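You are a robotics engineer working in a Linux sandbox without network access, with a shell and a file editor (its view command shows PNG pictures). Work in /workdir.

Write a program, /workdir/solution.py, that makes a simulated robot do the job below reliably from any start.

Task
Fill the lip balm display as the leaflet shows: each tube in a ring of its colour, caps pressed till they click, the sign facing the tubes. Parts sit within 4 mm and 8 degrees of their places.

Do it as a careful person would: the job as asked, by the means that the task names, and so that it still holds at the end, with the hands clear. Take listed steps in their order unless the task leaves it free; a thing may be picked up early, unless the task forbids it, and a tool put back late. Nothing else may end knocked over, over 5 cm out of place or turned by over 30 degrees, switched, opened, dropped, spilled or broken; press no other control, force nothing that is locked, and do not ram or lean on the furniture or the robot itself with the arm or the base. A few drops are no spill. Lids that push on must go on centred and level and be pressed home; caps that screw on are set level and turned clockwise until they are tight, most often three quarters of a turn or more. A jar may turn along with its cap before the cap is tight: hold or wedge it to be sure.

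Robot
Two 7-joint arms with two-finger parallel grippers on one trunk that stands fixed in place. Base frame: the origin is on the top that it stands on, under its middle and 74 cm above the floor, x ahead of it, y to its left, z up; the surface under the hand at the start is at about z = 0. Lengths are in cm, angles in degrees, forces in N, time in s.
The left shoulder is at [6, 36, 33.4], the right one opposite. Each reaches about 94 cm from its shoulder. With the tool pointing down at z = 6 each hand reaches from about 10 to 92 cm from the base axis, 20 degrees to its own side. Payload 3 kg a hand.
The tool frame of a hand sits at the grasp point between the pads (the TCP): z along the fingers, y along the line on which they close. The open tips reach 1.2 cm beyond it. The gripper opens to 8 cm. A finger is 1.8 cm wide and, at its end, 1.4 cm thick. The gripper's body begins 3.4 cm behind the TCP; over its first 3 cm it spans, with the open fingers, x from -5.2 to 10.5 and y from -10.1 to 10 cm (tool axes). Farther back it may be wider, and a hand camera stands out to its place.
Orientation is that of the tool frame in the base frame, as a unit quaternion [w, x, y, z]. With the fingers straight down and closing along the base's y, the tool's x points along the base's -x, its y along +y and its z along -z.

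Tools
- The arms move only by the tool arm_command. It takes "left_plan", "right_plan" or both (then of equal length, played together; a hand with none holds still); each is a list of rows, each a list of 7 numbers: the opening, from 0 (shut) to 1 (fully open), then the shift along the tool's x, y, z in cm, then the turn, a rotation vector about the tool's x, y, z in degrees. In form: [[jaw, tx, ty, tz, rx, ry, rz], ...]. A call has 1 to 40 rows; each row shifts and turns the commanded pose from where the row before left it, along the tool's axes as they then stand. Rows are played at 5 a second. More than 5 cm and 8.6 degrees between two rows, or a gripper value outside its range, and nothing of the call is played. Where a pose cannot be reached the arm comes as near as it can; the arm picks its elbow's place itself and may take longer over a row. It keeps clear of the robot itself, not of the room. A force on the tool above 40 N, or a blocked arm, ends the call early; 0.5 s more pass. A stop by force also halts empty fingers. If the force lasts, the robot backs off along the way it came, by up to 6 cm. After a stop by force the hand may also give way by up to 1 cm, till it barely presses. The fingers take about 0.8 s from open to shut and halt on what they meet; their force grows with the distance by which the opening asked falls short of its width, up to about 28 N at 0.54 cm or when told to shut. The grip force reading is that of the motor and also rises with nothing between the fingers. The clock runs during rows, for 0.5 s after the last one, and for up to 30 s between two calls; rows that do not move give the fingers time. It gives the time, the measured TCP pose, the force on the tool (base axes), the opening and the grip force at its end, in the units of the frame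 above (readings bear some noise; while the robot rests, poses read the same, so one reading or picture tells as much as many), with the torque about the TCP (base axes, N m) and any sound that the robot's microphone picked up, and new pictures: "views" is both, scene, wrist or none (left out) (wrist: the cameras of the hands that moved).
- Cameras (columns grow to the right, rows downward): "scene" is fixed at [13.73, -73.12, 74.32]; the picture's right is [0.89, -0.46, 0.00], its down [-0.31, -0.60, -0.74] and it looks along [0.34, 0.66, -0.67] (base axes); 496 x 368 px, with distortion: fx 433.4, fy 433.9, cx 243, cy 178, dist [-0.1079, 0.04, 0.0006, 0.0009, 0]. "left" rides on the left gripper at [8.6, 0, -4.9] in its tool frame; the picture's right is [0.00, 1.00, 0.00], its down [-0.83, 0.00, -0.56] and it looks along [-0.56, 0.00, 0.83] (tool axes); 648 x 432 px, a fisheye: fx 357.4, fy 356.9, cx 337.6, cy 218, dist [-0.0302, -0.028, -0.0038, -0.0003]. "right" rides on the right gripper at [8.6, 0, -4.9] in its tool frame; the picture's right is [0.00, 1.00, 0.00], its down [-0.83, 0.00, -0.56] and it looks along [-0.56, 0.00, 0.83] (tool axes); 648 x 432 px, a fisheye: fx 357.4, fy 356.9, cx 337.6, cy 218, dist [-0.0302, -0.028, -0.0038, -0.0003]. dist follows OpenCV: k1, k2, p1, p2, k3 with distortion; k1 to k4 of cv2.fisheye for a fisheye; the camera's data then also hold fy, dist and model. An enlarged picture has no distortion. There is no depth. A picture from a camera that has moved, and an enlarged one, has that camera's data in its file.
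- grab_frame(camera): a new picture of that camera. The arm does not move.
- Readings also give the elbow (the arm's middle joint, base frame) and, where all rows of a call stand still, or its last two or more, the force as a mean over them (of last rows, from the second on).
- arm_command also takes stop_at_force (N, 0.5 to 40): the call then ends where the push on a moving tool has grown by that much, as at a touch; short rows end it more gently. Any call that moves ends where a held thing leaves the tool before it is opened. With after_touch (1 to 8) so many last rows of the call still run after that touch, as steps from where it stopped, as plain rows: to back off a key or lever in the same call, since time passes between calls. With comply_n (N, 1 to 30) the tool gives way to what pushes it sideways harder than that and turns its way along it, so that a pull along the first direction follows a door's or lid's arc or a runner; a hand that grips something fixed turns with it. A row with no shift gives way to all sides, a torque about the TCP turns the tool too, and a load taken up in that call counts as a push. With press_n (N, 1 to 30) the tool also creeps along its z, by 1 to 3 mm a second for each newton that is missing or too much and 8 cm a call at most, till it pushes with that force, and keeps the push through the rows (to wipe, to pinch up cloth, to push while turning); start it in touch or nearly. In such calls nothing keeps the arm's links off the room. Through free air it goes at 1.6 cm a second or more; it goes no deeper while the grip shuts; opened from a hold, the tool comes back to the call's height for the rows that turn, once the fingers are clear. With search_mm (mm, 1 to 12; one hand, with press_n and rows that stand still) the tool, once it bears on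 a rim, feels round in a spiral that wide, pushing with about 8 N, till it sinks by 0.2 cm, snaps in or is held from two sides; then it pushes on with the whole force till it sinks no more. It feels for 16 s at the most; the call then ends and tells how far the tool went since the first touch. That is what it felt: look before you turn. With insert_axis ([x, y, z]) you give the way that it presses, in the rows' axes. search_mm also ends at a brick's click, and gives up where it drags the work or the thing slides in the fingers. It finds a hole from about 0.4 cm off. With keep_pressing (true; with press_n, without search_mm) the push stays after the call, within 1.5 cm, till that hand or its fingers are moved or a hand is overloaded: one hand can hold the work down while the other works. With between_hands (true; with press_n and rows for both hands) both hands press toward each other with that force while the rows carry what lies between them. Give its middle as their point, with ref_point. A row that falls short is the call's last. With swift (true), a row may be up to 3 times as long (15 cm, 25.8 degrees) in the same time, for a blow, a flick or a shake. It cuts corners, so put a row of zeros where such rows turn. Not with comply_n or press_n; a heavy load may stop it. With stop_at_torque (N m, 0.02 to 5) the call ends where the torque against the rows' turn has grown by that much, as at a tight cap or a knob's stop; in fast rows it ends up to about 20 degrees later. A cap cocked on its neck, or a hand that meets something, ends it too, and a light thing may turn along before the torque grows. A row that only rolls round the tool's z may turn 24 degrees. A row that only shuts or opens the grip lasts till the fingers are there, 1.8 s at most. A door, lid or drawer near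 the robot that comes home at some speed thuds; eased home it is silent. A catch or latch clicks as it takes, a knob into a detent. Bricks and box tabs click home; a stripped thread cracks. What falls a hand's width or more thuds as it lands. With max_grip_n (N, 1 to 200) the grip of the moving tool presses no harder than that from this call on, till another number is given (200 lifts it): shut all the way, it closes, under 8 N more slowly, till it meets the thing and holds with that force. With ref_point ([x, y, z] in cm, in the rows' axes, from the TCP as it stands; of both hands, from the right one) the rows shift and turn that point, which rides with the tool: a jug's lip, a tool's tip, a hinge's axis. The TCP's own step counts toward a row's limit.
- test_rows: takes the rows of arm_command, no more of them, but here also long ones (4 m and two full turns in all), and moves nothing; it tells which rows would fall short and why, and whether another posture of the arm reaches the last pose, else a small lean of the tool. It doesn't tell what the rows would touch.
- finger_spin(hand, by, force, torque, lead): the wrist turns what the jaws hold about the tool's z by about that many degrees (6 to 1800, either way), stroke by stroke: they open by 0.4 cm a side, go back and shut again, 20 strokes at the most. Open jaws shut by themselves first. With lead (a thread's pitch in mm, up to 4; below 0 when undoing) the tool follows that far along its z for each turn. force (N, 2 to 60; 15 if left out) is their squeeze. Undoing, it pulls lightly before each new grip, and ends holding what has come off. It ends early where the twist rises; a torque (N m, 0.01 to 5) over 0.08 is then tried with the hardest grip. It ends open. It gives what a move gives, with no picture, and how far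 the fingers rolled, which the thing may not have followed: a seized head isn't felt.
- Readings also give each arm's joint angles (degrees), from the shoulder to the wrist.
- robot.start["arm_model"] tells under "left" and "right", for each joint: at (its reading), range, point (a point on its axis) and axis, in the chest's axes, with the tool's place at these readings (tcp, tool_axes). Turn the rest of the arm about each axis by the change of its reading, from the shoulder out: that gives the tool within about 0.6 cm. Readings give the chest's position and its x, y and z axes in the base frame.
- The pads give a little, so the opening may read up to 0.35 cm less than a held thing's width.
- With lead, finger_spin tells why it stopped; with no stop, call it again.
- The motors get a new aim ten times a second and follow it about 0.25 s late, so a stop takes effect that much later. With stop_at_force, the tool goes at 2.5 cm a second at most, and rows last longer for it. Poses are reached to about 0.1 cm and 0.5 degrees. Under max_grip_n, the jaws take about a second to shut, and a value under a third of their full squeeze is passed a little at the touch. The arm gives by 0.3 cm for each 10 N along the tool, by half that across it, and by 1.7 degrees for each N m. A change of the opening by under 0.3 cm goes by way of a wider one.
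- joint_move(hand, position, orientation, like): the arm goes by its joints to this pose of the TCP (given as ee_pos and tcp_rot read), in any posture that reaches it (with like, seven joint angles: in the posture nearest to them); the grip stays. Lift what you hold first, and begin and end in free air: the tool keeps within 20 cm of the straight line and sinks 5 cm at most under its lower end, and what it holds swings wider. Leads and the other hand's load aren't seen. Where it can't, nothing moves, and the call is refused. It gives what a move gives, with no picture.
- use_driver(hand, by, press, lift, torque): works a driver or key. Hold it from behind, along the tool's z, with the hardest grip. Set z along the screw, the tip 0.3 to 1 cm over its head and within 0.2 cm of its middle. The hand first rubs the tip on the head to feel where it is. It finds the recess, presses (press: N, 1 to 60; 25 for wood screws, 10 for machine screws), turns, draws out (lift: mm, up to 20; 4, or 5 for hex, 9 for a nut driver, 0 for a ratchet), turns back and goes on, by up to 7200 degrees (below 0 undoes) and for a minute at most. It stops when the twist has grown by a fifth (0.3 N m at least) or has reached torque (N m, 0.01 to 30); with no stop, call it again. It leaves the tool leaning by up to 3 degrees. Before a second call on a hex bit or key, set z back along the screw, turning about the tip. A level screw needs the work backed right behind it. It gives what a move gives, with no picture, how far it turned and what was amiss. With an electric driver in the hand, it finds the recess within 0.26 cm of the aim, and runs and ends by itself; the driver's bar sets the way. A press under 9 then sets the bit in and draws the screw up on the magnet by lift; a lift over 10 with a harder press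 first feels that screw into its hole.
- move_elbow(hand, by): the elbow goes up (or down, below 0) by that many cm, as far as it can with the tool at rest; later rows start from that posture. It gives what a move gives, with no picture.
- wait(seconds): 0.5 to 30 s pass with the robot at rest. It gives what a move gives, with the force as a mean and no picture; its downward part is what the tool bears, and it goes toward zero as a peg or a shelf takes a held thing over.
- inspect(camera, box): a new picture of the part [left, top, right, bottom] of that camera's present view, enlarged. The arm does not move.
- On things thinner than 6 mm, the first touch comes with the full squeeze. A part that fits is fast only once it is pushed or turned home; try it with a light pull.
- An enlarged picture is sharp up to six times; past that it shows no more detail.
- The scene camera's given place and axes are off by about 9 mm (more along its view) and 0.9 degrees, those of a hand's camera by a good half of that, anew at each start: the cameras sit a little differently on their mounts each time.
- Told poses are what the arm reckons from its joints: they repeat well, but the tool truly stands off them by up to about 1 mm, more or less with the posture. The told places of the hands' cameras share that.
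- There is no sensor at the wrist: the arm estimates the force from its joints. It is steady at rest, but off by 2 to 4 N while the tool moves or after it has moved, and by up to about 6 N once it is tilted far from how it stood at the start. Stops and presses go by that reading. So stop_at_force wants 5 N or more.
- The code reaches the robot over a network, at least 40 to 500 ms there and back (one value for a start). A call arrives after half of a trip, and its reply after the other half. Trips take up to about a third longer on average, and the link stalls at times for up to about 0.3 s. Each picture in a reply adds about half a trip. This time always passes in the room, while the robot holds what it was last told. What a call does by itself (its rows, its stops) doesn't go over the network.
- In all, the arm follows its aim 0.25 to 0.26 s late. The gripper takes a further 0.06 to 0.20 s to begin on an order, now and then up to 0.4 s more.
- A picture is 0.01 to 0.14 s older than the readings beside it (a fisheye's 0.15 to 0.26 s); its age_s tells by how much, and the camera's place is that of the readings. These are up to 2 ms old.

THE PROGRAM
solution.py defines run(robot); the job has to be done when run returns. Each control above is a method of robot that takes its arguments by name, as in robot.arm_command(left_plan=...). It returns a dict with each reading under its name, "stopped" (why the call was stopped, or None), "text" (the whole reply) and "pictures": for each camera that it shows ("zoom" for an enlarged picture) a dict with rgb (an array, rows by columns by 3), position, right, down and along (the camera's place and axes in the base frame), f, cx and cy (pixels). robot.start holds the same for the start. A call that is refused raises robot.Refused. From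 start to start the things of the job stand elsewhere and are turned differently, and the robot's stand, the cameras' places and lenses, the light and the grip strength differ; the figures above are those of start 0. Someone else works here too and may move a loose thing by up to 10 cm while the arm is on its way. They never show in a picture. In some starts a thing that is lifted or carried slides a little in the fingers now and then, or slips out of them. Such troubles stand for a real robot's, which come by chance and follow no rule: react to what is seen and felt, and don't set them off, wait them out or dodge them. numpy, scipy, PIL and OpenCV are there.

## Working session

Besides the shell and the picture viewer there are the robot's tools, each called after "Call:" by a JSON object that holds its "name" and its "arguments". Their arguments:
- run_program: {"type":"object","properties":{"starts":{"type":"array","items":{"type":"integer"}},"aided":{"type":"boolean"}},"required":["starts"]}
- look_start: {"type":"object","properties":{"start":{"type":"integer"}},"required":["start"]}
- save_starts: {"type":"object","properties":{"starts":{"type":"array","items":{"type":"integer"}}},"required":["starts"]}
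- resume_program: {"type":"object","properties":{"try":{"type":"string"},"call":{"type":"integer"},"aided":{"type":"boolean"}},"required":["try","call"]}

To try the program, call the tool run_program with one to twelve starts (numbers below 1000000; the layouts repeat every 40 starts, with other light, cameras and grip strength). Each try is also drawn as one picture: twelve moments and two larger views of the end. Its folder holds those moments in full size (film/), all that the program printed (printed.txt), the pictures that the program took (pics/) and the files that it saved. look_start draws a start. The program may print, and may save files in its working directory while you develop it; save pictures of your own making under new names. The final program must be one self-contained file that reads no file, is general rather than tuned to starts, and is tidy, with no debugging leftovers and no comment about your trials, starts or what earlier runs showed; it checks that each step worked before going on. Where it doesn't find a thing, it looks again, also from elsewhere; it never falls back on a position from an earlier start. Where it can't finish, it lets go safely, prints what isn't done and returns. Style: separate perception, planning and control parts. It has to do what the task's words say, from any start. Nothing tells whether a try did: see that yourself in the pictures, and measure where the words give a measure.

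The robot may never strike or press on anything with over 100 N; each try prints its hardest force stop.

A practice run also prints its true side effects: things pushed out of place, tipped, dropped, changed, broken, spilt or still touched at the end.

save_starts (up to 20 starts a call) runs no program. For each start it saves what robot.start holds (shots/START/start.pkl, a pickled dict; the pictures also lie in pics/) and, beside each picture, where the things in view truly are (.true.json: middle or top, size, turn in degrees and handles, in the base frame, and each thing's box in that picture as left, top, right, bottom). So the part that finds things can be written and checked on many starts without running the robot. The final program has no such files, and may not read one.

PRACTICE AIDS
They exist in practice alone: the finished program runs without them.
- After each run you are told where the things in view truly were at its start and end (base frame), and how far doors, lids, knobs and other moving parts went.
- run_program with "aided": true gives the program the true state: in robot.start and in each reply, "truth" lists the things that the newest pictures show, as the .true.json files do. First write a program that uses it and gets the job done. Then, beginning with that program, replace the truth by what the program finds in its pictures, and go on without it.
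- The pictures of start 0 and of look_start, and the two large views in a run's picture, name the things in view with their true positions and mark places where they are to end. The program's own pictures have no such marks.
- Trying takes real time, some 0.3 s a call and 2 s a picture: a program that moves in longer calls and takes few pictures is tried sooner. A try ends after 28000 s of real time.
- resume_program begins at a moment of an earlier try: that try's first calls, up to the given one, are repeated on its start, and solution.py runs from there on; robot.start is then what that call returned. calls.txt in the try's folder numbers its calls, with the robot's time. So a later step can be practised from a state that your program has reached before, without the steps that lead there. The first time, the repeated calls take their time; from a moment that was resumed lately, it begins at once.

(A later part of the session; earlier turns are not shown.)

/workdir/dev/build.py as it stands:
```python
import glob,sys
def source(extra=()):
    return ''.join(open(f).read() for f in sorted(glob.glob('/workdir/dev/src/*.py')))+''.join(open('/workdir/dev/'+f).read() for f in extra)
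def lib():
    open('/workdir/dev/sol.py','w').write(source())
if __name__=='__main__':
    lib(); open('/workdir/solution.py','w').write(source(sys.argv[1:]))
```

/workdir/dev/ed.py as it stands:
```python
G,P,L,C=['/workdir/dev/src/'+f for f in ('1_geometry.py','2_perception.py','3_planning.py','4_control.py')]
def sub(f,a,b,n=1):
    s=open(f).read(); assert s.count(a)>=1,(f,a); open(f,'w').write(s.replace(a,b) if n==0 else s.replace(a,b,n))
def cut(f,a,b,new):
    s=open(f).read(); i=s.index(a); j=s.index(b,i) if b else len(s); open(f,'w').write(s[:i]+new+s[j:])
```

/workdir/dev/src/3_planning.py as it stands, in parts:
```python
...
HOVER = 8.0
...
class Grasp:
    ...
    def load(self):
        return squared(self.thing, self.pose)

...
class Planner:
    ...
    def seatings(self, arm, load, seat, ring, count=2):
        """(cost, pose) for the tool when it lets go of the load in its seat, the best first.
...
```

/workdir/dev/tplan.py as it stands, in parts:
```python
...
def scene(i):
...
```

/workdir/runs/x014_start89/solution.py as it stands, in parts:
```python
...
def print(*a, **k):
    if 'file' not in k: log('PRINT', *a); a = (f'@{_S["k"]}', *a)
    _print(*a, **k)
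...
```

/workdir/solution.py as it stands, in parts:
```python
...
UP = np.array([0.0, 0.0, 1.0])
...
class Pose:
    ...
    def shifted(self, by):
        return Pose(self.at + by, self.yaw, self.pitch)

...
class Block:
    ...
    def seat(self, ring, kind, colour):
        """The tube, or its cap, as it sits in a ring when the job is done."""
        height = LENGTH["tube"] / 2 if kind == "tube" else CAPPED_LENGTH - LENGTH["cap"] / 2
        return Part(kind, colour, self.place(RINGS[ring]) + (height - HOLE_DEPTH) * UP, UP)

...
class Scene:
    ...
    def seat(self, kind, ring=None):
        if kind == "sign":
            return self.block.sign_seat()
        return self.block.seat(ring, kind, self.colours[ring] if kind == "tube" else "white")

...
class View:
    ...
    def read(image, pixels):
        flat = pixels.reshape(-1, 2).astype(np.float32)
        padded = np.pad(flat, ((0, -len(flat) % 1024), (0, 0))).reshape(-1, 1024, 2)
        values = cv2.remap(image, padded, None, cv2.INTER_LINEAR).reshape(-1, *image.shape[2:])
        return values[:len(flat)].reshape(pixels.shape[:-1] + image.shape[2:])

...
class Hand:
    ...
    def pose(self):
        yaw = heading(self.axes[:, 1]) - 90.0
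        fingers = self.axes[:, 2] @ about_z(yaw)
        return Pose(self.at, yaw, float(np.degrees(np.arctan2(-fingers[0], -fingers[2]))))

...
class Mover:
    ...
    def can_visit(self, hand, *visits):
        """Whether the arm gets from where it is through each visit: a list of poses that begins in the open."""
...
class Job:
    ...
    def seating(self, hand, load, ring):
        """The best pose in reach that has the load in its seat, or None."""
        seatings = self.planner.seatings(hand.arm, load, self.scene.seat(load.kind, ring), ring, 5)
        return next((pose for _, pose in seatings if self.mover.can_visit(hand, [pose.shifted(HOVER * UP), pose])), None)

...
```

```bash
cd /workdir/dev; sed -n 370,712p src/2_perception.py
```

```text
    """The block by its pattern of coloured rings on white, or None."""
    masks = [view.open_to(scene.robot) for view in views]
    local = np.moveaxis(np.mgrid[-52:53, -52:53], 0, -1) * Grid.STEP
    maps = {z: [mosaic(views, masks, name, z)[0].astype(np.float32) for name in ("ring", "white")]
            for z in (BACK_HEIGHT, FRONT_HEIGHT)}
    best = (0.0, None)
    for yaw in np.arange(0.0, 360.0, 4.0):
        uv = local @ about_z(yaw)[:2, :2]
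        to_ring = np.linalg.norm(uv[:, :, None] - RINGS[:, :2], axis=-1).min(-1)
        top = (np.abs(uv) < [BLOCK_HALF_LENGTH, BLOCK_HALF_WIDTH]).all(-1)
        score = 0.0
        for z, tier in ((BACK_HEIGHT, uv[..., 1] > BLOCK_STEP), (FRONT_HEIGHT, uv[..., 1] < BLOCK_STEP)):
            for image, where in zip(maps[z], (to_ring < RING_RADIUS, top & (to_ring > 1.6))):
                kernel = (where & tier).astype(np.float32) / where.sum()
                score = score + 0.5 * cv2.filter2D(image, -1, kernel, borderType=cv2.BORDER_CONSTANT)
        if score.max() > best[0]:
            cell = np.unravel_index(score.argmax(), Grid.SHAPE)
            best = (score.max(), Block(np.array([*Grid.point(cell), 0.0]), wrap(yaw)))
    return best[1] if best[0] > 0.55 else None


def measure_block(views, block, blockers, rough=False, fine=False):
    """The block as the rings' outer edges place it, and how well they agree."""
    reaches = (0.7, 0.5, 0.3, 0.2, 0.1, 0.06) if rough else (0.3, 0.2, 0.1, 0.06)
    fit = fit_outline(views, ring_outline, [*block.origin, block.yaw],
                      [0.3, 0.3, 0.01, 0.1] if fine else [1.0, 1.0, 0.1, 5.0], blockers, reaches, "pallor")
    return Block(fit.values[:3], fit.values[3]), fit.support


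def ring_colours(views, block):
    colours = []
    for centre in block.place(RINGS):
        points = circle(centre, *np.eye(3)[:2], 0.9 * RING_RADIUS, 24)[0]
        colours.append(max(COLOURS, key=lambda c: sum(v.sample(v.shade(c), points).sum() for v in views)))
    return colours


def calibrate(camera, close_views, far_views, block):
    """Find how the camera sits on its hand from views of the rings.

    Gives the block, and how well the close views agree with it.
    """
    def outline(values, view):
        camera.mount = values[4:]
        view.remount()
        return ring_outline(values, view)

    values, doubt = [*block.origin, block.yaw, *np.zeros(6)], [1.0, 1.0, 0.1, 5.0] + [0.5] * 3 + [1.0] * 3
    close = fit_outline(close_views, outline, values, doubt, [], (1.1, 1.0, 0.7, 0.5, 0.3, 0.2, 0.1, 0.06), "pallor")
    values = fit_outline(close_views + far_views, outline, close.values, doubt, [], (0.5, 0.3, 0.2, 0.1, 0.06),
                         "pallor").values
    camera.mount = values[4:]
    for view in close_views + far_views:
        view.remount()
    return Block(values[:3], values[3]), close.support


# --- The sign -------------------------------------------------------------------

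def sign_outline(sign, eye, across=5):
    """The sign's edges that show from eye, and the rim of its flower."""
    local_eye = (eye - sign.centre) @ sign.axes
    pieces = []
    for k, first, second in product(range(3), (-1, 1), (-1, 1)):
        i, j = (k + 1) % 3, (k + 2) % 3
        line = np.zeros((across if k == 1 else 30, 3))
        line[:, k] = np.linspace(-1.0, 1.0, len(line)) * (0.5 if k == 1 else 0.95)
        line[:, i], line[:, j] = first, second
        shown = first * local_eye[i] > SIGN_HALF[i] or second * local_eye[j] > SIGN_HALF[j]
        pieces.append((line * SIGN_HALF, np.tile(np.eye(3)[k], (len(line), 1)), np.full(len(line), shown)))
    flower = circle(np.array([0.0, -SIGN_HALF[1], FLOWER_HEIGHT]), *np.eye(3)[::2], FLOWER_RADIUS, 32)
    pieces.append((*flower, np.full(32, unit(local_eye)[1] < -0.2)))
    points, tangents, facing = (np.concatenate(arrays) for arrays in zip(*pieces))
    return sign.centre + points @ sign.axes.T, tangents @ sign.axes.T, facing


def edge_field(views, masks, z):
    """At each cell of a level, the edge that the views agree on, as a complex number of twice its angle."""
    plane = Grid.plane(z)
    total, count = np.zeros(Grid.SHAPE, complex), np.zeros(Grid.SHAPE)
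    for view, mask in zip(views, masks):
        level = view.sample(np.dstack([cv2.GaussianBlur(view.tone, (0, 0), 1.5), mask]), plane)
        along_x, along_y = np.gradient(level[..., :3], axis=(0, 1))
        square = ((along_y - 1j * along_x) ** 2).sum(-1)
        total += level[..., 3] * square / (np.abs(square) + 0.04 ** 2)
        count += level[..., 3]
    return total / (count + 1.5)


def find_sign(views, scene):
    """The standing sign by its top edge, or None. Its cream side is the front."""
    known = scene.robot + scene.block.shapes() + scene.fitted()
    masks = [view.open_to(known) for view in views]
    level = TRAY_FLOOR + SIGN_HALF[2]
    edges = edge_field(views, masks, level + SIGN_HALF[2])
    local = np.moveaxis(np.mgrid[-34:35, -34:35], 0, -1) * Grid.STEP
    best, turn = np.full(Grid.SHAPE, -1.0), np.zeros(Grid.SHAPE)
    for yaw in np.arange(0.0, 180.0, 3.0):
        along, across = np.moveaxis(np.abs(local @ about_z(yaw)[:2, :2]), -1, 0)
        kernel = ramp(across, 0.4, 0.15) * np.select([along < SIGN_HALF[0], along < SIGN_HALF[0] + 1.5], [1.0, -1.0])
        aligned = (edges * np.exp(-2j * np.radians(yaw))).real.astype(np.float32)
        score = cv2.filter2D(aligned, -1, kernel / kernel.clip(0).sum(), borderType=cv2.BORDER_CONSTANT)
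        best, turn = np.maximum(best, score), np.where(score > best, yaw, turn)
    peaks = sorted(map(tuple, np.argwhere(best == ndimage.maximum_filter(best, 17))), key=lambda cell: -best[cell])
    face = lattice(np.arange(-6.0, 6.1, 1.0), [-SIGN_HALF[1]], np.arange(-2.0, 5.6, 1.0))

    def cream(sign):
        points = sign.centre + face @ sign.axes.T
        weights = [ramp(unit(sign.centre - view.eye) @ sign.axes[:, 1], 0.1, 0.3) * view.sample(mask, points)
                   for view, mask in zip(views, masks)]
        fits = [view.sample(np.maximum(view.shade("cream"), view.shade("white")), points) for view in views]
        return np.sum(np.multiply(weights, fits)) / (np.sum(weights) + 10.0)

    found = []
    for cell in peaks[:4]:
        sides = [Sign(np.array([*Grid.point(cell), level]), about_z(turn[cell] + flip)) for flip in (0.0, 180.0)]
        sign, support = measure_sign(views, max(sides, key=cream), known)
        if support > 0.38 and cream(sign) > 0.15:
            found.append((support + best[cell], sign))
    return max(found, key=lambda pair: pair[0])[1] if found else None


def measure_sign(views, sign, blockers):
    """Refine the sign that stands in its holder."""
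    def at(values):
        return Sign(values[:3], about_z(values[3]))

    fit = fit_outline(views, lambda values, view: sign_outline(at(values), view.eye), [*sign.centre, sign.yaw],
                      [0.5, 0.5, 0.1, 2.0], blockers + [sign.holder()], (0.7, 0.4, 0.25, 0.15))
    return at(fit.values), fit.support


def lean_in_slot(views, seat, blockers):
    """How far the sign leans in its slot, or None where it is not there."""
    def outline(values, view):
        axes = about_z(seat.yaw + values[3]) @ turned([values[4], 0.0, 0.0])
        return sign_outline(Sign(seat.foot + seat.axes @ values[:3] + SIGN_HALF[2] * axes[:, 2], axes), view.eye)

    fit = max((fit_outline(views, outline, [0.0, 0.0, 0.0, 0.0, lean], [0.3, 0.05, 0.1, 0.3, 1.5], blockers,
                           (0.4, 0.25, 0.15, 0.1)) for lean in spread(-4.6, 4.6, 2.3)), key=lambda fit: fit.support)
    return abs(fit.values[4]) if fit.support > 0.45 and norms(fit.values[:3]) < 0.5 else None


# --- Trays, leaflet and clutter ---------------------------------------------------

def largest_patch(mask):
    labels, count = ndimage.label(mask)
    return labels == np.argmax(np.bincount(labels.ravel())[1:]) + 1 if count else mask


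def find_trays(views, scene):
    masks = [view.open_to(scene.large()) for view in views]
    trays = []
    for name in ("yellow", "brown"):
        fits = (mosaic(views, masks, name, TRAY_RIM)[0] > 0.5).astype(np.uint8)
        patch = largest_patch(cv2.morphologyEx(fits, cv2.MORPH_OPEN, Grid.disc(0.8)))
        if patch.sum() * Grid.STEP ** 2 > 100.0:
            centre, size, angle = cv2.minAreaRect(Grid.point(np.argwhere(patch)).astype(np.float32))
            trays.append(Box(np.array([*centre, 0.0]), about_z(angle), np.array([*size, 2 * TRAY_FLOOR]) / 2))
    return trays


def find_leaflet(views, scene):
    """The leaning leaflet, from the straight line where its white face meets the table."""
    masks = [view.open_to(scene.large()) for view in views]
    white, count = mosaic(views, masks, "white", 0.0)
    white = cv2.morphologyEx(((white > 0.5) & (count > 0.5)).astype(np.uint8), cv2.MORPH_OPEN, Grid.disc(0.6))
    bare = (mosaic(views, masks, "wood", 0.0)[0] > 0.5).astype(np.float32)
    behind = cv2.blur(white.astype(np.float32), (1, 16), anchor=(0, 0))
    before = cv2.blur(bare, (1, 6), anchor=(0, 5))
    border = (white[1:] > white[:-1]) & (behind[1:] > 0.7) & (before[:-1] > 0.5)
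    points = Grid.point(np.argwhere(border) + [0.5, 0.0])
    if len(points) < 40:
        return None
    lines = [(yaw, points @ direction(yaw)[:2]) for yaw in np.arange(-20.0, 20.1, 0.5)]
    votes = [(np.abs(depth[:, None] - depth) < 0.3) for _, depth in lines]
    k = int(np.argmax([v.sum(1).max() for v in votes]))
    yaw, depth = lines[k]
    on_line = votes[k][votes[k].sum(1).argmax()]
    if on_line.sum() < 40:
        return None
    axes = about_z(yaw)
    across = spread(Grid.LOW[1], Grid.HIGH[1], Grid.STEP)
    strip = np.stack([np.full_like(across, depth[on_line].mean() + 0.8), across, 0 * across], 1) @ axes.T
    stretch = ndimage.binary_closing((white > 0)[Grid.cell(strip)] | (count < 0.5)[Grid.cell(strip)], np.ones(12))
    labels = ndimage.label(stretch)[0]
    votes = labels[np.clip(np.searchsorted(across, points[on_line] @ axes[:2, 1]), 0, len(across) - 1)]
    ends = across[labels == np.bincount(votes[votes > 0], minlength=2).argmax()][[0, -1]]
    foot = axes @ [depth[on_line].mean(), ends.mean(), 0.0]
    half = np.array([7.0, np.ptp(ends) / 2 + 0.5, LEAFLET_LENGTH / 2])
    axes = axes @ about_y(LEAFLET_LEAN)
    return Box(foot + axes @ (half * [1, 0, 1]), axes, half)


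def find_clutter(views, scene):
    """Cells where no view shows the bare table or a tray's floor behind."""
    masks = [view.open_to(scene.large() + scene.fitted() + [p.shape for p in scene.loose], 0.2) for view in views]
    footprints, below = [], True
    for z in Clutter.LEVELS:
        plane = Grid.plane(z - 0.3)
        bare, count = np.zeros(Grid.SHAPE), np.zeros(Grid.SHAPE)
        for view, mask in zip(views, masks):
            ground = np.minimum(view.shade("wood") + view.shade("yellow") + view.shade("brown"), 1.0)
            values = view.sample(np.dstack([ground * mask, mask]), plane)
            bare += values[..., 0]
            count += values[..., 1]
        taken = ((count > 1.5) & (bare < 0.25 * count) & below).astype(np.uint8)
        below = cv2.morphologyEx(taken, cv2.MORPH_OPEN, Grid.disc(0.1 + 0.25 * z)) > 0
        footprints.append(below)
    return Clutter(footprints)


# --- Tubes and caps -----------------------------------------------------------------

def silhouette_score(views, masks, kind, colour, centres, axes, on_display=False):
    """How well parts at these places stand out from their ground on all sides, from 0 to 1.

    On the white display only its shading sets a cap off, and shadows mislead: it takes more views to be sure.
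    """
    tube, by_shading = kind == "tube", on_display and kind == "cap"
    margin = 0.15 if by_shading else 0.22
    half = (BODY_LENGTH if tube else LENGTH[kind]) / 2
    bodies = centres + axes * (half - LENGTH[kind] / 2)
    stations = np.linspace(-0.4 if tube else -0.75, 0.75, 4)
    pattern = np.array([(0.0, side, t, 0.0) for side in (-1, 1) for t in stations]
                       + [(-end * np.cos(a), np.sin(a), end, 1.0) for end in (-1, 1)
                          for a in np.radians([-60.0, -20.0, 20.0, 60.0])])
    total, count = np.zeros(len(centres)), np.zeros(len(centres))
    for view, mask in zip(views, masks):
        sight = unit(view.eye - bodies)
        facing = (sight * axes).sum(1, keepdims=True)
        toward = unit(sight - facing * axes + 1e-6)
        frame = np.stack([toward * np.sign(facing), np.cross(axes, toward), axes], 1)
        layers = np.dstack([view.shade(colour), mask, view.tone[..., 2]])
        inner, outer = (view.sample(layers, bodies[:, None] + (pattern[:, :3] * np.stack(
            [np.full(16, RADIUS[kind] + m)] * 2 + [half + m * pattern[:, 3]], 1)) @ frame)
                        for m in (-margin, margin))
        shown = (inner[..., 1] * outer[..., 1]).reshape(-1, 4, 4)
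        weight = shown.mean(2)
        step = inner - outer
        step = inner[..., 0] * ramp(np.abs(step[..., 2]), 0.02, 0.12) if by_shading else step[..., 0]
        contrast = (shown * step.reshape(-1, 4, 4)).mean(2) / (weight + 1e-6)
        needed = np.ones(4)
        if tube:
            spots = (centres + 0.6 * toward)[:, None] + axes[:, None] * np.array([0.3, 0.9, 2.0, 2.4])[:, None]
            pallor = view.sample(view.pallor, spots)[..., 0] + 0.03
            contrast[:, 3] = ramp(pallor[:, 2:].mean(1) / pallor[:, :2].mean(1), 1.15, 1.7)
            weight, needed[2] = weight * ramp(np.abs(facing), 0.99, 0.9), 0.0
        mean = (weight * contrast).sum(1) / (weight.sum(1) + 1e-6)
        worst = (mean[:, None] + needed * weight * (contrast - mean[:, None])).min(1)
        trust = weight.mean(1) ** 2 * np.minimum(45.0 / norms(view.eye - bodies), 2.0) ** 2
        total += trust * (mean + worst) / 2
        count += trust
    return total / (count + (2.5 if on_display else 0.15))


def settle(views, masks, part):
    """The pose near this one whose silhouette fits best. Only a lying part may be propped up."""
    lying = not part.upright
    propped = lying and len(views) > 2
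    stencil = lattice(*([-1.0, 0.0, 1.0] if free else [0.0] for free in (True, True, propped, lying, propped)))
    turn = 20.0 / LENGTH[part.kind]
    values = np.array([*part.centre, heading(part.axis), angle_between(part.axis, UP)])
    for size in (1.0, 1.0, 1.0, 0.5, 0.5, 0.25):
        trials = values + size * stencil * [0.15, 0.15, 0.15, turn, turn]
        axes, rise = direction(*trials[:, 3:].T), trials[:, 2] - part.centre[2]
        scores = silhouette_score(views, masks, part.kind, part.colour, trials[:, :3], axes)
        scores -= 0.2 * np.abs(rise) + lying * 2.0 * np.maximum(np.abs(axes[:, 2]) * LENGTH[part.kind] / 2 - rise, 0.0)
        values = trials[np.argmax(scores - 1e-3 * np.abs(stencil).sum(1))]
    return replace(part, centre=values[:3], axis=direction(*values[3:]), score=float(scores.max()))


def patches(views, masks, colour, z):
    """The cells of a level where a colour stands out from its surroundings."""
    fits = mosaic(views, masks, colour, z)[0].astype(np.float32)
    core, ground = (cv2.GaussianBlur(fits, (0, 0), sigma / Grid.STEP) for sigma in (0.3, 1.4))
    return (core > 0.4) & (core - ground > 0.17)


def find_parts(views, scene, near=None, within=np.inf):
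    """All loose tubes and caps, standing or lying, that the views show."""
    known = scene.large() + scene.fitted()
    masks = [view.open_to(known) for view in views]
    plane = Grid.plane(0.0)
    taken = known + [Yielding(shape, -1.5) for shape in scene.robot]
    area = np.min([shape.distance(plane + UP) for shape in taken], axis=0) > 0.3
    if near is not None:
        area &= np.linalg.norm(plane[..., :2] - near[:2], axis=-1) < within
    trials = []
    for colour in ("white", *COLOURS):
        kind = "cap" if colour == "white" else "tube"
        low, high = (area & patches(views, masks, colour, z + 0.3) for z in (RADIUS[kind], LENGTH[kind] / 2))
        low[1::2], low[:, 1::2] = False, False
        for seeds, height, turns in ((high | low, LENGTH[kind] / 2, [None]),
                                     (low, RADIUS[kind], np.arange(0.0, 360.0, 15.0))):
            centres = plane[seeds] + (scene.floor(plane[seeds]) + height)[:, None] * UP
            for turn in turns[:12 if kind == "cap" else None] if seeds.any() else ():
                axis = UP if turn is None else direction(turn)
                scores = silhouette_score(views, masks, kind, colour, centres, np.tile(axis, (len(centres), 1)))
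                trials += [Part(kind, colour, c, axis, s) for c, s in zip(centres, scores) if s > 0.17]
    parts = []
    while trials:
        first = max(trials, key=lambda p: p.score)
        group = [p for p in trials if p.colour == first.colour and first.shape.distance(p.centre) < 0.6]
        trials = [p for p in trials if p not in group]
        rivals = [max(kin, key=lambda p: p.score)
                  for kin in ([p for p in group if p.upright == up] for up in (True, False)) if kin]
        part = max((settle(views, masks, p) for p in rivals), key=lambda p: p.score + 0.04 * p.upright)
        if part.score > 0.2 and all(other.shape.distance(part.shape.skin(0.5)).min() > -0.3 for other in parts):
            parts.append(part)
    return parts


def find_stray(views, scene, colour):
    """A part of this colour that has come to rest on the display itself, or None."""
    kind = "cap" if colour == "white" else "tube"
    others = scene.fitted() + [thing.shape for thing in (*scene.loose, scene.sign) if thing]
    masks = [view.open_to(others, 0.15) for view in views]

    def rated(trials):
        axes = direction(*trials[:, 2:].T)
        centres = scene.resting(kind, trials[:, :2] @ np.eye(3)[:2], axes)
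        scores = silhouette_score(views, masks, kind, colour, centres, axes, on_display=True)
        scores *= np.min([shape.distance(centres) for shape in others + scene.robot], axis=0) > 0.5
        best = int(np.argmax(scores))
        return trials[best], Part(kind, colour, centres[best], axes[best], float(scores[best]))

    step, beyond, tilts = (0.25, 0.0, (90.0,)) if kind == "cap" else (0.5, 1.5, (90.0, 65.0, 115.0))
    places = scene.block.place(lattice(*(spread(-half - beyond, half + beyond, step)
                                         for half in (BLOCK_HALF_LENGTH, BLOCK_HALF_WIDTH)), [0.0]))[:, :2]
    ways = [(0.0, 0.0), *product(np.arange(0.0, 180.0 if kind == "cap" else 360.0, 15.0), tilts)]
    found = [(None, 0.0)]
    for values, part in sorted((rated(np.hstack([places, np.tile(way, (len(places), 1))])) for way in ways),
                               key=lambda pair: -pair[1].score)[:6]:
        steps = np.array([step / 2, step / 2, 5.0 * (values[3] != 0.0), 5.0 * (values[3] % 90.0 != 0.0)])
        for size in (1.0, 1.0, 0.5, 0.5, 0.25):
            values, part = rated(values + size * steps * lattice(*[[0.0, -1.0, 1.0]] * 4))
        if part.score > 0.3:
            found.append(locate_part(views, part, others + scene.block.shapes()))
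    part, support = max(found, key=lambda result: result[1])
    return replace(part, score=1.0) if support > 0.48 else None
```

```bash
cd /workdir/dev; python - <<'E'
from ed import *
sub(C,'''        seatings = self.planner.seatings(hand.arm, load, self.scene.seat(load.kind, ring), ring, 5)
        return next((pose for _, pose in seatings if self.mover.can_visit(hand, [pose.shifted(HOVER * UP), pose])), None)''',
'''        poses = (pose for _, pose in self.planner.seatings(hand.arm, load, self.scene.seat(load.kind, ring), ring, 5))
        return next((pose for pose in poses if self.mover.can_visit(hand, [pose.shifted(HOVER * UP), pose])), None)''')
E
python build.py; awk 'length>120{print FILENAME": "FNR": "length}' ../solution.py; grep -nE "#" ../solution.py | grep -vE "# (===|---)" | head -30; cat src/3_planning.py
```

```text
21:# Geometry
439:# Perception
1149:# Planning
1162:STATIONS = {"tube": ((0.7, 0.0), (0.0, 0.3), (-1.0, 0.6), (-2.0, 0.9)),  # off a lying part's middle, and the price
1165:SIGN_REST = 0.35  # off the slot's middle, so that the sign stands against one wall and cannot topple
1762:# Control


# =============================================================================
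# Planning
# =============================================================================

LENS = np.array([8.6, 0.0, -4.9])
SIGHT = np.array([-0.56, 0.0, 0.83])
TIGHT, ROOMY = 0.25, 1.3
OVER_PARTS = 6.5
WRIST_RADIUS = 6.5
HOVER = 8.0
RELEASE_SLACK = 0.6
EARLY_RELEASE = 0.9
SKEWS = {"tube": (0.0, 15.0, -15.0, 30.0, -30.0, 40.0, -40.0, 90.0, 75.0, 105.0),
         "cap": (0.0, 15.0, -15.0, 30.0, -30.0, 42.0, -42.0, 90.0, 75.0, 105.0, 60.0, 120.0)}
STATIONS = {"tube": ((0.7, 0.0), (0.0, 0.3), (-1.0, 0.6), (-2.0, 0.9)),  # off a lying part's middle, and the price
            "cap": ((0.2, 0.0), (-0.7, 2.0), (0.8, 2.0)), "ends": ((0.0, 0.0), (0.6, 2.0), (-0.6, 2.0))}
SAFE_LEANS = {"tube": (0.0, 4.0), "cap": (0.0, 6.0, 12.0, 18.0)}
SIGN_REST = 0.35  # off the slot's middle, so that the sign stands against one wall and cannot topple


class Arm:
    """Kinematics of one arm, from the robot's own description of it."""

    def __init__(self, name, model, chest):
        self.name = name
        self.zero, self.limits = np.array(model["at"]), np.array(model["range"])
        self.points, self.axes = np.array(model["point"]) + chest, unit(np.array(model["axis"]))
        self.tcp, self.tool = np.array(model["tcp"]) + chest, np.array(model["tool_axes"]).T
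        self.shoulder = self.points[0]
        self.side, self.sense = np.sign(self.shoulder[1]), np.sign(self.axes[0, 2])
        self.posture_at = lru_cache(maxsize=None)(self.solve)

    def column(self):
        x, y, z = self.shoulder
        return [Rod(np.array([x, y, 3.0]), UP, 8.0, 3.0), Rod(np.array([x, y, z / 2]), UP, 7.2, z / 2),
                Rod(self.shoulder, UP, 10.0, 7.0)]

    def guard(self):
        """The space round the column that the robot keeps the hands out of."""
        x, y, _ = self.shoulder
        return [Rod(np.array([x, y, 21.2]), UP, 10.15, 17.8), Rod(np.array([x, y, 2.0]), UP, 9.2, 2.0)]

    def forward(self, joints):
        turns = turned(self.axes * (joints - self.zero)[:, None])
        axes, shift, points, directions = np.eye(3), np.zeros(3), [], []
        for turn, point, axis in zip(turns, self.points, self.axes):
            points.append(axes @ point + shift)
            directions.append(axes @ axis)
            axes = axes @ turn
            shift = points[-1] - axes @ point
        return axes @ self.tcp + shift, axes @ self.tool, np.array(points), np.array(directions)

    def polar(self, pose):
        """Radius and azimuth of the wrist about the arm's base, and the yaw from that azimuth."""
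        offset = pose.at - 21.0 * pose.axes[:, 2] - self.shoulder
        azimuth = heading(offset)
        return np.hypot(*offset[:2]), azimuth, wrap(pose.yaw - azimuth, 45.0 * self.sense)

    def guess(self, pose):
        """A quick price for the wrist's twist and stretch; infinite where plainly out of reach."""
        radius, _, twist = self.polar(pose)
        twist = abs(twist - 45.0 * self.sense)
        if not 26.0 < radius < 81.0 or twist > 175.0:
            return np.inf
        return (twist / 200.0) ** 2 + 0.5 * ramp(radius, 34.0, 26.0) + 0.5 * ramp(radius, 70.0, 81.0)

    def solve(self, x, y, z, yaw, pitch):
        pose = Pose(np.array([x, y, z], float), yaw, pitch)
        if not np.isfinite(self.guess(pose)):
            return None
        _, azimuth, twist = self.polar(pose)
        joints = np.array([self.sense * azimuth, 10.0, 0.0, 110.0, 0.0, 60.0, -self.sense * twist])
        low, high = self.limits.T + [[2.0], [-2.0]]
        low[3] = 42.0
        stiffness = np.array([1.0, 1.0, 0.3, 1.0, 1.0, 1.0, 1.0])
        worst = np.inf
        for _ in range(25):
            at, axes, points, directions = self.forward(joints)
            miss = np.r_[pose.at - at, 20.0 * Rotation.from_matrix(pose.axes @ axes.T).as_rotvec()]
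            size = np.linalg.norm(miss)
            if size < 0.1:
                return joints
            if abs(size - worst) < 0.02 * size:
                break
            worst = size
            slopes = np.vstack([np.cross(directions, at - points).T, 20.0 * directions.T]) * stiffness
            step = np.degrees(stiffness * (slopes.T @ np.linalg.solve(slopes @ slopes.T + np.eye(6), miss)))
            joints = np.clip(joints + step * min(1.0, 30.0 / np.abs(step).max()), low, high)
        return None

    def posture(self, pose):
        return self.posture_at(*np.rint(pose.at), round(wrap(pose.yaw)), round(pose.pitch))

    def strain(self, joints):
        """Grows as joints come near their ends or the arm near its full stretch."""
        margins = np.minimum(joints - self.limits[:, 0], self.limits[:, 1] - joints)
        return float(ramp(margins, 30.0, 5.0).sum() + ramp(joints[3], 70.0, 45.0) + abs(joints[2]) / 60.0)

    def wrist_points(self, joints):
        """Middles of balls of WRIST_RADIUS that cover the wrist and the end of the forearm."""
        at, axes, points, directions = self.forward(joints)
        forearm = np.linspace(points[3], points[4], 6)[3:]
        return np.vstack([forearm + 5.0 * directions[5], forearm - 5.0 * directions[5],
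                          at - np.array([[20.0], [25.0]]) * axes[:, 2]])

    def sweep(self, start, goal, step=3.3):
        """Poses from start to goal, about a step apart, on a way that bends round the arm's base."""
        ends = np.array([[*self.polar(p), p.pitch, p.at[2], p.at[0] - 21.0 * p.axes[0, 2]] for p in (start, goal)])
        change = ends[1] - ends[0]
        count = max(norms(goal.at - start.at), np.hypot(change[1] + change[2], change[3]) / 2.4) / step
        poses = []
        for radius, azimuth, twist, pitch, z, ahead in np.linspace(*ends, int(count) + 2)[1:]:
            wrist = self.shoulder + radius * direction(azimuth)
            wrist[0] = min(wrist[0], max(ahead, FAR_LIMIT - 13.0))
            pose = Pose(wrist, azimuth + twist, pitch)
            poses.append(pose.shifted(21.0 * pose.axes[:, 2]).at_height(z))
        return poses

    def drawn_in(self, pose):
        """A pose high up near this one, where the arm has room on all sides."""
        radius, azimuth, twist = self.polar(pose)
        azimuth = self.side * max(self.side * azimuth, -45.0)
        at = self.shoulder + np.clip(radius, 40.0, 50.0) * direction(azimuth)
        return Pose(at, azimuth + twist).at_height(31.0)

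    def aside(self):
        """A pose out of the other arm's way."""
        return Pose(self.shoulder + 40.0 * direction(50.0 * self.side), 50.0 * self.side).at_height(32.0)


def robot_shapes(arms):
    """The arms' columns, and the stand between them."""
    stand = [Rod(2.5 * UP, UP, 5.5, 2.5), Rod(35.0 * UP, UP, 3.0, 35.0),
             Box(np.array([1.5, 0.0, 6.0]), np.eye(3), np.array([7.5, 3.0, 6.0]))]
    return stand + [shape for arm in arms for shape in arm.column()]


@lru_cache(maxsize=None)
def finger_points(gap):
    points = []
    for z in spread(-3.4, 1.2, 0.46):
        half = np.array([np.interp(z, [-2.4, 0.0], [1.1, 0.9]), np.interp(z, [-2.4, 0.0], [1.3, 0.7]), 0.0])
        ring = Box(np.array([0.0, gap / 2 + half[1], z]), np.eye(3), half + [0, 0, 1e-3]).skin(0.45)
        ring = ring[ring[:, 2] > z]
        edge = (np.abs(ring[:, :2] - [0.0, gap / 2 + half[1]]) > half[:2] - 1e-6).any(1)
        points.append(ring if z > 1.1 else ring[edge])
    points = np.vstack(points)
    return np.vstack([points, points * [1, -1, 1]])


@lru_cache(maxsize=None)
def body_points():
    """The hand behind its fingers: palm, side box, camera and its stalk, last link."""
    boxes = (((-2.1, -10.2, -7.0), (2.1, 10.2, -3.4)), ((-3.2, -10.2, -11.0), (3.2, 10.2, -7.0)),
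             ((-5.2, -1.9, -8.4), (-2.1, 1.9, -4.6)), ((7.2, -1.5, -8.6), (9.6, 1.5, -4.9)),
             ((3.0, -1.5, -10.5), (7.2, 1.5, -7.2)))
    shapes = [Box((np.add(a, b)) / 2, np.eye(3), np.subtract(b, a) / 2) for a, b in boxes]
    shapes.append(Box(np.array([9.33, 0.0, -7.0]), about_y(-34.0), np.array([1.4, 1.5, 1.6])))
    shapes.append(Rod(np.array([0.0, 0.0, -16.0]), UP, 5.0, 5.0))
    points = np.vstack([shape.skin(0.7) for shape in shapes])
    return points[np.min([shape.distance(points) for shape in shapes], axis=0) > -1e-3]


def crowding(rooms):
    """The price of having so little room; infinite where it is too little."""
    return np.where(rooms >= TIGHT, 2.0 * ramp(rooms, ROOMY, TIGHT), np.inf)


class Cloud:
    """Points that ride with the tool, in bunches for quick tests of many poses."""

    def __init__(self, points):
        cells = np.unique(np.floor(points / 2.4), axis=0, return_inverse=True)[1].ravel()
        bunches = [points[cells == k] for k in range(cells.max() + 1)]
        size = max(len(bunch) for bunch in bunches)
        self.points = np.array([np.resize(bunch, (size, 3)) for bunch in bunches])
        self.middles = (self.points.max(1) + self.points.min(1)) / 2
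        self.radii = norms(self.points - self.middles[:, None]).max(1)

    def distances(self, poses, shapes, limit):
        """For each pose the distance to the nearest shape, or limit if that is less."""
        at, axes = np.array([p.at for p in poses]), np.array([p.axes for p in poses])
        middles = at[:, None] + self.middles @ axes.transpose(0, 2, 1)
        best = np.full(len(poses), float(limit))
        for shape in shapes:
            if norms(at - shape.centre).min() < shape.span + 22.0:
                rough = shape.distance(middles)
                best = np.minimum(best, (rough + self.radii).min(1))
                k, bunch = np.nonzero((rough - self.radii < best[:, None]) & (best[:, None] > 0.0))
                if len(k):
                    points = at[k, None] + self.points[bunch] @ axes[k].transpose(0, 2, 1)
                    np.minimum.at(best, k, shape.distance(points).min(1))
        return best


@lru_cache(maxsize=None)
def hand_clouds(gap):
    return Cloud(finger_points(gap)), Cloud(body_points())


def in_hand(thing, at, axes):
    return thing.moved(axes.T, -axes.T @ at)


def holding_pose(load, centre, yaw, lean=0.0):
    """The tool pose that has the load's middle at centre, its axis leaning by lean."""
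    axis = FINGERS_DOWN @ load.axis
    pose = Pose(centre, yaw, wrap(lean - np.degrees(np.arctan2(axis[0], axis[2]))))
    return pose.shifted(-pose.axes @ load.centre)


def lowest(shape):
    return float(shape.skin(1.0)[:, 2].min())


def squared(thing, pose):
    """The thing in the tool's frame once the pads have closed on it and squared it."""
    load = in_hand(thing, pose.at, pose.axes)
    if load.kind == "sign":
        return load
    keep = np.array([0, 1, 0]) if abs(load.axis[1]) > 0.8 else np.array([1, 0, 1])
    return replace(load, centre=load.centre * [1, 0, 1], axis=unit(load.axis * keep))


def width_across(load):
    """The width along the closing line of a thing that is given in the tool's frame."""
    if load.kind == "sign":
        return 2 * SIGN_HALF[1]
    along = min(abs(load.axis[1]), 1.0)
    return LENGTH[load.kind] * along + 2 * RADIUS[load.kind] * np.sqrt(1.0 - along ** 2)


@dataclass(eq=False)
class Grasp:
    arm: Arm
    thing: object
    pose: Pose
    gap: float
    cost: float
    entry: np.ndarray = None

    @property
    def load(self):
        return squared(self.thing, self.pose)

    def following(self, thing):
        """The tool's pose for the same hold on the thing where it now is."""
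        if thing.kind == "sign":
            turn = thing.yaw - self.thing.yaw
        else:
            turn = heading(thing.axis) - heading(self.thing.axis) if abs(thing.axis[2]) < 0.9 else 0.0
        at = thing.centre + about_z(turn) @ (self.pose.at - self.thing.centre)
        return Pose(at, self.pose.yaw + wrap(turn), self.pose.pitch).at_height(self.pose.at[2])

    @property
    def above(self):
        """Where the last stretch begins, with the fingers clear of the thing."""
        return self.pose.shifted(self.entry)


@dataclass(eq=False)
class Transfer:
    """A grasp, and the tool's pose when it lets go: in the seat, or on a free spot."""
    grasp: Grasp
    goal: Pose
    cost: float
    seats: bool


class Planner:
    """Chooses grasps, places and ways that are in reach and touch nothing."""

    def __init__(self, arms, scene):
        self.arms, self.scene = arms, scene
        self.guards = [shape for arm in arms for shape in arm.guard()]

    def rooms(self, poses, gap, obstacles, held=None, limit=ROOMY):
        """For each pose the room round the hand; below 0 where it comes too near the floor."""
        fingers, body = hand_clouds(round(gap, 1))
        floors = [Box(-UP * 50.0, np.eye(3), np.array([500.0, 500.0, 50.0]))] + self.scene.trays
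        rooms = np.minimum(fingers.distances(poses, obstacles + self.guards, limit),
                           body.distances(poses, obstacles + self.guards + ([held] if held else []), limit))
        grounded = (fingers.distances(poses, floors, 0.2) < 0.1) | (body.distances(poses, floors, 0.3) < 0.25)
        return np.where(grounded, -1.0, rooms)

    def effort(self, arm, poses):
        """How hard these poses are for the arm, or None where one is out of its reach."""
        others = [s for s in self.scene.large() + [beyond_work()] if norms(s.centre[:2] - arm.shoulder[:2]) > 1.0]
        effort = 0.0
        for pose in poses:
            joints = arm.posture(pose)
            if joints is None:
                return None
            wrist = arm.wrist_points(joints)
            if min(wrist[:, 2].min() - 3.0, *(s.distance(wrist).min() for s in others)) < WRIST_RADIUS:
                return None
            apart = min(norms(wrist - other.shoulder).min() for other in self.arms if other is not arm)
            if apart < 19.0:
                return None
            effort = max(effort, arm.strain(joints) + 1.5 * ramp(apart, 34.0, 21.0) + ramp(apart, 23.0, 19.0))
        return effort

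    def best_in_reach(self, arm, poses, costs, count=2):
        """(cost, index) of the cheapest few poses that the arm reaches, also hovering over them."""
        found = []
        guesses = costs + np.array([arm.guess(pose) for pose in poses])
        for k in np.argsort(guesses):
            if len(found) == count or not np.isfinite(guesses[k]):
                break
            for price, way_out in ((0.0, UP), (1.0, -poses[k].axes[:, 2])):
                effort = self.effort(arm, [poses[k], poses[k].shifted(HOVER * way_out)])
                if effort is not None:
                    found.append((guesses[k] + effort + price, k))
                    break
        return found

    @staticmethod
    def hidden_shares(poses, target, shapes):
        """For each pose, how much of a small target other things hide from the camera."""
< truncated lines 328-379 >
...            + (abs(righting - 47.0) / 15.0 if righting > 30.0 else abs(pitch) / 30.0))
                along = direction(yaw) if endwise else thing.axis
                for station, extra in STATIONS["ends" if endwise else thing.kind]:
                    pad = thing.centre + station * along
                    pad = pad + max(0.0, floor + reach_below(pitch) - pad[2]) * UP
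                    yield price + extra, lambda a=(pad, yaw, pitch): [around(*a)]

    def grasps(self, thing, poses, price, arms, leeway):
        """The best few of these poses for each arm that touch nothing else and are in reach."""
        arms = [arm for arm in arms if any(np.isfinite(arm.guess(pose)) for pose in poses)]
        if not arms:
            return []
        obstacles = self.scene.obstacles(but=thing, leeway=leeway)
        width = width_across(in_hand(thing, poses[0].at, poses[0].axes))
        gaps = width + np.array([1.6, 0.6 if leeway else 0.8])
        shut = np.min([hand_clouds(round(gap, 1))[0].distances(poses, obstacles, ROOMY) + 0.1
                       for gap in spread(width_across(squared(thing, poses[0])), width, 1.5)], axis=0)
        costs = np.array([crowding(np.minimum(self.rooms(poses, gap, obstacles, thing.shape), shut)) + extra
                          for gap, extra in zip(gaps, (0.0, 0.5))])
        cost = price + costs.min(0)
        if thing.kind != "sign" and np.isfinite(cost).any():
            raised = [pose.shifted(3.0 * UP) for pose in poses]
            cost += 2.0 * self.hidden_shares(raised, thing.centre + 0.5 * UP, self.scene.solids(but=thing))
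        grasps = [Grasp(arm, thing, poses[k], gaps[costs[:, k].argmin()], total)
                  for arm in arms for total, k in self.best_in_reach(arm, poses, cost)]
        return [grasp for grasp in grasps if self.find_entry(grasp, obstacles)]

    def find_entry(self, grasp, obstacles):
        """Have a grasp come straight down, or on a slant where a column is too near. Tells whether it can."""
        thing, pose = grasp.thing, grasp.pose
        tips = (pose.at + finger_points(round(grasp.gap, 1)) @ pose.axes.T)[:, 2].min()
        rise = thing.shape.skin(1.0)[:, 2].max() - tips + 0.8
        for slant in (0.0, 2.0, 3.5):
            grasp.entry = rise * UP + slant * np.sign(pose.pitch) * direction(pose.yaw)
            way = [pose.shifted(share * grasp.entry) for share in (0.33, 0.67, 1.0)]
            if (self.rooms(way[-1:], grasp.gap, [])[0] > (0.6 if slant < 3.0 else TIGHT)
                    and (not slant or self.rooms(way, grasp.gap, obstacles).min() > TIGHT)
                    and self.effort(grasp.arm, [grasp.above.shifted(5.0 * UP)]) is not None):
                return True
        return False

    # --- Places ---

    def seatings(self, arm, load, seat, ring, count=2):
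        """(cost, pose) for the tool when it lets go of the load in its seat, the best first.

        Where the hand has no room so low, a tube is let go once its foot is in the ring.
        """
        if load.kind == "sign":
            yaws, obstacles = [seat.yaw + 180.0 * (load.axes[0, 0] > 0)], self.scene.obstacles(self.scene.sign)
        else:
            yaws, obstacles = self.scene.block.yaw + np.arange(0.0, 360.0, 10.0), self.scene.obstacles(ring=ring)
        for short in (0.0, EARLY_RELEASE) if load.kind == "tube" else (0.0,):
            poses = [holding_pose(load, seat.centre + short * UP, yaw) for yaw in yaws]
            costs = crowding(self.rooms(poses, width_across(load) + RELEASE_SLACK, obstacles)) + 5.0 * short
            if load.kind != "sign":
                costs += 3.0 * self.hidden_shares([pose.shifted(4.0 * UP) for pose in poses],
                                                  seat.foot + (HOLE_DEPTH + 0.85) * UP,
                                                  self.scene.large() + self.scene.fitted(ring))
            found = sorted(self.best_in_reach(arm, poses, costs, count))
            if found:
                return [(cost, poses[k]) for cost, k in found]
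        return []

    def free_spots(self, thing):
        """Open places on the bare table, the best first: roomy ones that both arms reach."""
        spots = lattice(np.arange(16.0, 59.0, 2.0), np.arange(-54.0, 55.0, 2.0), [1.0])
        obstacles = self.scene.obstacles(but=thing) + self.scene.trays
        room = np.min([shape.distance(spots) for shape in obstacles], axis=0)
        tall = np.min([shape.distance(spots + 6.0 * UP) for shape in obstacles], axis=0)
        radii = np.array([norms(spots[:, :2] - arm.shoulder[:2]) for arm in self.arms])
        awkward = (ramp(radii, 36.0, 28.0) + ramp(radii, 66.0, 76.0)).sum(0)
        away = norms(spots - thing.centre)
        merit = np.minimum(room, 6.0) + 0.5 * np.minimum(tall, 12.0) - 4.0 * awkward - 0.03 * away
        chosen = []
        for k in np.argsort(-merit):
            if len(chosen) < 30 and room[k] > 2.0 and radii[:, k].min() > 22.0 and all(
                    norms(spots[k] - other) > 4.0 for other in chosen):
                chosen.append(spots[k])
        return [spot * [1, 1, 0] for spot in chosen]

    def rests(self, load, upright):
        """(price, pose) for the tool when the load stands, or else lies, on the table at the origin."""
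        level, endwise = holding_pose(load, np.zeros(3), 0.0).pitch, abs(load.axis[1]) > 0.8
        if upright:
            leans = [] if endwise else [-np.sign(level) * lean for lean in SAFE_LEANS[load.kind]]
        else:
            leans = [-level] if endwise else sorted((90.0, -90.0, 70.0, -70.0, 110.0, -110.0),
                                                    key=lambda a: abs(wrap(level + a)) + 2.0 * abs(abs(a) - 90.0))
        for lean in leans:
            pose = holding_pose(load, np.zeros(3), 0.0, lean)
            pose = pose.shifted(-lowest(load.moved(pose.axes, pose.at).shape) * UP)
            for fall in (0.0,) if upright else (0.0, 0.3, 0.6, 0.9):
                if -50.0 < pose.pitch < 65.0 and self.rooms([pose.shifted([-99.0, 0.0, fall])], 3.0, [])[0] >= 0:
                    yield abs(lean) / 12.0 if upright else fall, pose.shifted(fall * UP)
                    break

    def placing(self, arm, load, thing, upright):
        """(cost, pose) that stands the load on a free spot, or lays it where it can be stood up. Else None."""
        obstacles, cargo = self.scene.obstacles(but=thing), Cloud(load.shape.skin(0.7))
        spots = self.free_spots(thing)
        for price, rest in self.rests(load, upright):
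            found = []
            for rank, spot in enumerate(spots):
                poses = [Pose(spot + about_z(yaw) @ rest.at, yaw, rest.pitch) for yaw in np.arange(0.0, 360.0, 15.0)]
                rooms = np.minimum(self.rooms(poses, width_across(load) + 1.6, obstacles, limit=2.0),
                                   cargo.distances(poses, obstacles, 2.0))
                costs = price + crowding(rooms - 0.5)
                if not upright and np.isfinite(costs).any():
                    costs += self.righting_costs([load.moved(pose.axes, pose.at) for pose in poses], obstacles)
                found += [(cost, poses[k]) for cost, k in self.best_in_reach(arm, poses, costs, 1)]
                if any(cost < price + 1.5 + 0.15 * rank for cost, _ in found):
                    break
            if found:
                return min(found, key=lambda pair: pair[0])
        return None

    def set_down(self, arm, load, thing):
        """A pose that stands the load up on a free spot, else one that lays it there, else None."""
        found = self.placing(arm, load, thing, True) or self.placing(arm, load, thing, False)
        return found and found[1]

    def righting_costs(self, parts, obstacles):
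        """For each of these lying parts, how hard it is to take it so that it can be stood up."""
        best = np.full(len(parts), 8.0)
        for price, side, pitch in ((0.0, 0.0, 47.0), (1.0, 180.0, -30.0)):
            poses = [Pose(part.centre * [1, 1, 0] + 1.7 * UP, heading(part.axis) + side, pitch) for part in parts]
            costs = price + crowding(self.rooms(poses, 3.2, obstacles, limit=2.0) - 0.7)
            for k, arm in product(np.flatnonzero(costs < best), self.arms):
                effort = self.effort(arm, [poses[k], poses[k].shifted(HOVER * UP)])
                best[k] = best[k] if effort is None else min(best[k], costs[k] + effort)
        return best

    def transfers(self, things, seat, ring, refused):
        """Ways to get one of the things into the seat, or else to a free spot, the best first."""
        styles = sorted(((price, thing, poses) for thing in things for price, poses in self.styles(thing)),
                        key=lambda style: style[0])
        ends = {}

        def end_of(way, arm, load, thing):
            if way == "seat":
                return next(iter(self.seatings(arm, load, seat, ring)), None)
            return self.placing(arm, load, thing, way == "stand")

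        def by(way, price, thing, poses, leeway):
            if way == "seat" and not (thing.kind == "sign" or thing.upright and price < 2.2):
                return []
            poses = poses()
            load = squared(thing, poses[0])
            key = (way, thing, *np.round([*load.centre, *load.axis, poses[0].yaw * (thing.kind == "sign")], 1))
            if way != "seat" and not any(self.rests(load, way == "stand")):
                return []
            able = [arm for arm in self.arms if ends.get((arm, key), True)]
            grasps = self.grasps(thing, poses, price, able, leeway)
            for arm in {grasp.arm for grasp in grasps if (grasp.arm, key) not in ends}:
                ends[arm, key] = end_of(way, arm, load, thing)
            return [Transfer(grasp, end[1], grasp.cost + end[0], way == "seat")
                    for grasp in grasps if (end := ends[grasp.arm, key])]

        ways = ["seat"] * bool(seat) + ["stand", "lay"] * (things[0].kind != "sign") if things else []
        for leeway, way in product((0.0, 0.25, 0.7), ways):
            found, enough = [], np.inf
            for style in styles:
                if style[0] > enough:
                    break
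                found += [transfer for transfer in by(way, *style, leeway) if not refused(transfer)]
                if found:
                    enough = min(enough, style[0] + min(1.0, min(t.grasp.cost for t in found) - style[0]) - 0.2)
            if found:
                return sorted(found, key=lambda transfer: transfer.cost)
        return []

    # --- Ways ---

    def arch(self, arm, start, goal, gap, load, berth):
        """Legs from start to goal: up, across at the least safe height, and down."""
        clouds, obstacles = hand_clouds(round(gap, 1)), self.scene.obstacles()
        pairs = [(cloud, obstacles + self.guards) for cloud in clouds]
        pairs += [(Cloud(load.shape.skin(0.7)), obstacles)] if load else []
        short = norms((goal.at - start.at)[:2]) < 8.0 and abs(wrap(goal.yaw - start.yaw)) < 12.0
        below = [Box(-UP * 50.0, np.eye(3), np.array([500.0, 500.0, 50.0 + (2.0 if short else OVER_PARTS)]))]
        if not short:
            below += [Yielding(shape, -berth) for shape in self.scene.fitted() + self.scene.small()]
            below += [Yielding(self.scene.sign.shape, -2.0 * berth)] if self.scene.sign else []
        for height in np.arange(min(start.at[2], goal.at[2]), 36.0, 1.5):
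            first, last = (pose.at_height(max(height, pose.at[2])) for pose in (start, goal))
            needed = [min(1.2, 0.8 * cloud.distances([first, last], shapes, 1.5).min()) for cloud, shapes in pairs]
            if min(needed) > (0.3 if berth else 0.18) and all(
                    cloud.distances(arm.sweep(first, last, step), shapes + below, 1.3).min() > room
                    for step in (3.3, 0.6) for (cloud, shapes), room in zip(pairs, needed)):
                return [[first], arm.sweep(first, last), [goal]]
        return None

    def route(self, arm, start, goal, gap, load):
        """Legs from start to goal, if need be by way of poses high up and drawn in."""
        first, last = arm.drawn_in(start), arm.drawn_in(goal)
        for berth in (1.5, 0.0):
            legs = self.arch(arm, start, goal, gap, load, berth)
            if legs:
                return legs
            away, back = (self.arch(arm, *ends, gap, load, berth) for ends in ((start, first), (last, goal)))
            if away and back:
                return away + [arm.sweep(first, last)] + back
        return None

    def shows(self, pose, thing):
        """Whether the camera has a small thing in its picture from this pose, with nothing before it."""
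        framed = angle_between((thing.centre - pose.at) @ pose.axes - LENS, SIGHT) < 29.0
        return framed and self.hidden_shares([pose], thing.centre + 0.5 * UP, self.scene.solids(but=thing))[0] < 0.4

    def lookout(self, grasp):
        """A pose above a grasp from which the camera looks steeply down on the thing, or None."""
        if grasp.thing.kind == "sign":
            return grasp.pose.shifted(HOVER * UP)
        lean = ramp(grasp.pose.pitch, 25.0, 0.0)
        poses = [grasp.pose.shifted(rise * UP + lean * back * direction(grasp.pose.yaw))
                 for back, rise in product((5.0, 2.5, 0.0), (7.0, 9.0, 12.0))]
        rooms = self.rooms(poses, grasp.gap, self.scene.obstacles())
        return next((pose for pose, room in zip(poses, rooms) if room >= ROOMY and self.shows(pose, grasp.thing)
                     and self.effort(grasp.arm, [pose]) is not None), None)

    @staticmethod
    def aimed(target, yaw, pitch, distance):
        """The tool pose whose camera looks at target from that distance."""
        pose = Pose(target, yaw, pitch)
        return pose.shifted(-pose.axes @ (LENS + distance * SIGHT))

    def viewpoints(self, arm, target, distances, count, yaws=range(0, 360, 20), pitches=(0.0, 20.0, -20.0)):
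        """Poses with a free view of target, each as unlike those before it as the arm allows."""
        poses = [self.aimed(target, *way) for way in product(yaws, pitches, distances)]
        rooms = self.rooms(poses, 8.0, self.scene.obstacles(), limit=2.5)
        hidden = self.hidden_shares(poses, target, [s for s in self.scene.large() if s.distance(target) > 0.85])
        rated = [(self.effort(arm, [pose]), pose) for pose, fit in zip(poses, (rooms > 2.0) & (hidden < 0.4)) if fit]
        rated = sorted(((effort + (pose.pitch < -18.0), pose) for effort, pose in rated if effort is not None),
                       key=lambda pair: pair[0])
        poses = [pose for k, (effort, pose) in enumerate(rated) if effort < 0.8 or k < count]
        chosen = poses[:1]
        while len(chosen) < min(count, len(poses)):
            chosen.append(max(poses, key=lambda p: min(
                np.linalg.norm(p.axes - c.axes) + 0.02 * norms(p.at - c.at) for c in chosen)))
        return chosen
```

```bash
cd /workdir/dev; python build.py; cp ../solution.py bak/solution_027.py; cp -r src bak/src_027; grep -nE "truth|open\(|pickle|Recorder" ../solution.py; python -c "
import ast;ast.parse(open('/workdir/solution.py').read());print('ok')"; df -h /workdir | tail -1
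```

```text
ok
/dev/vda        252G   22G   61G  27% /
```

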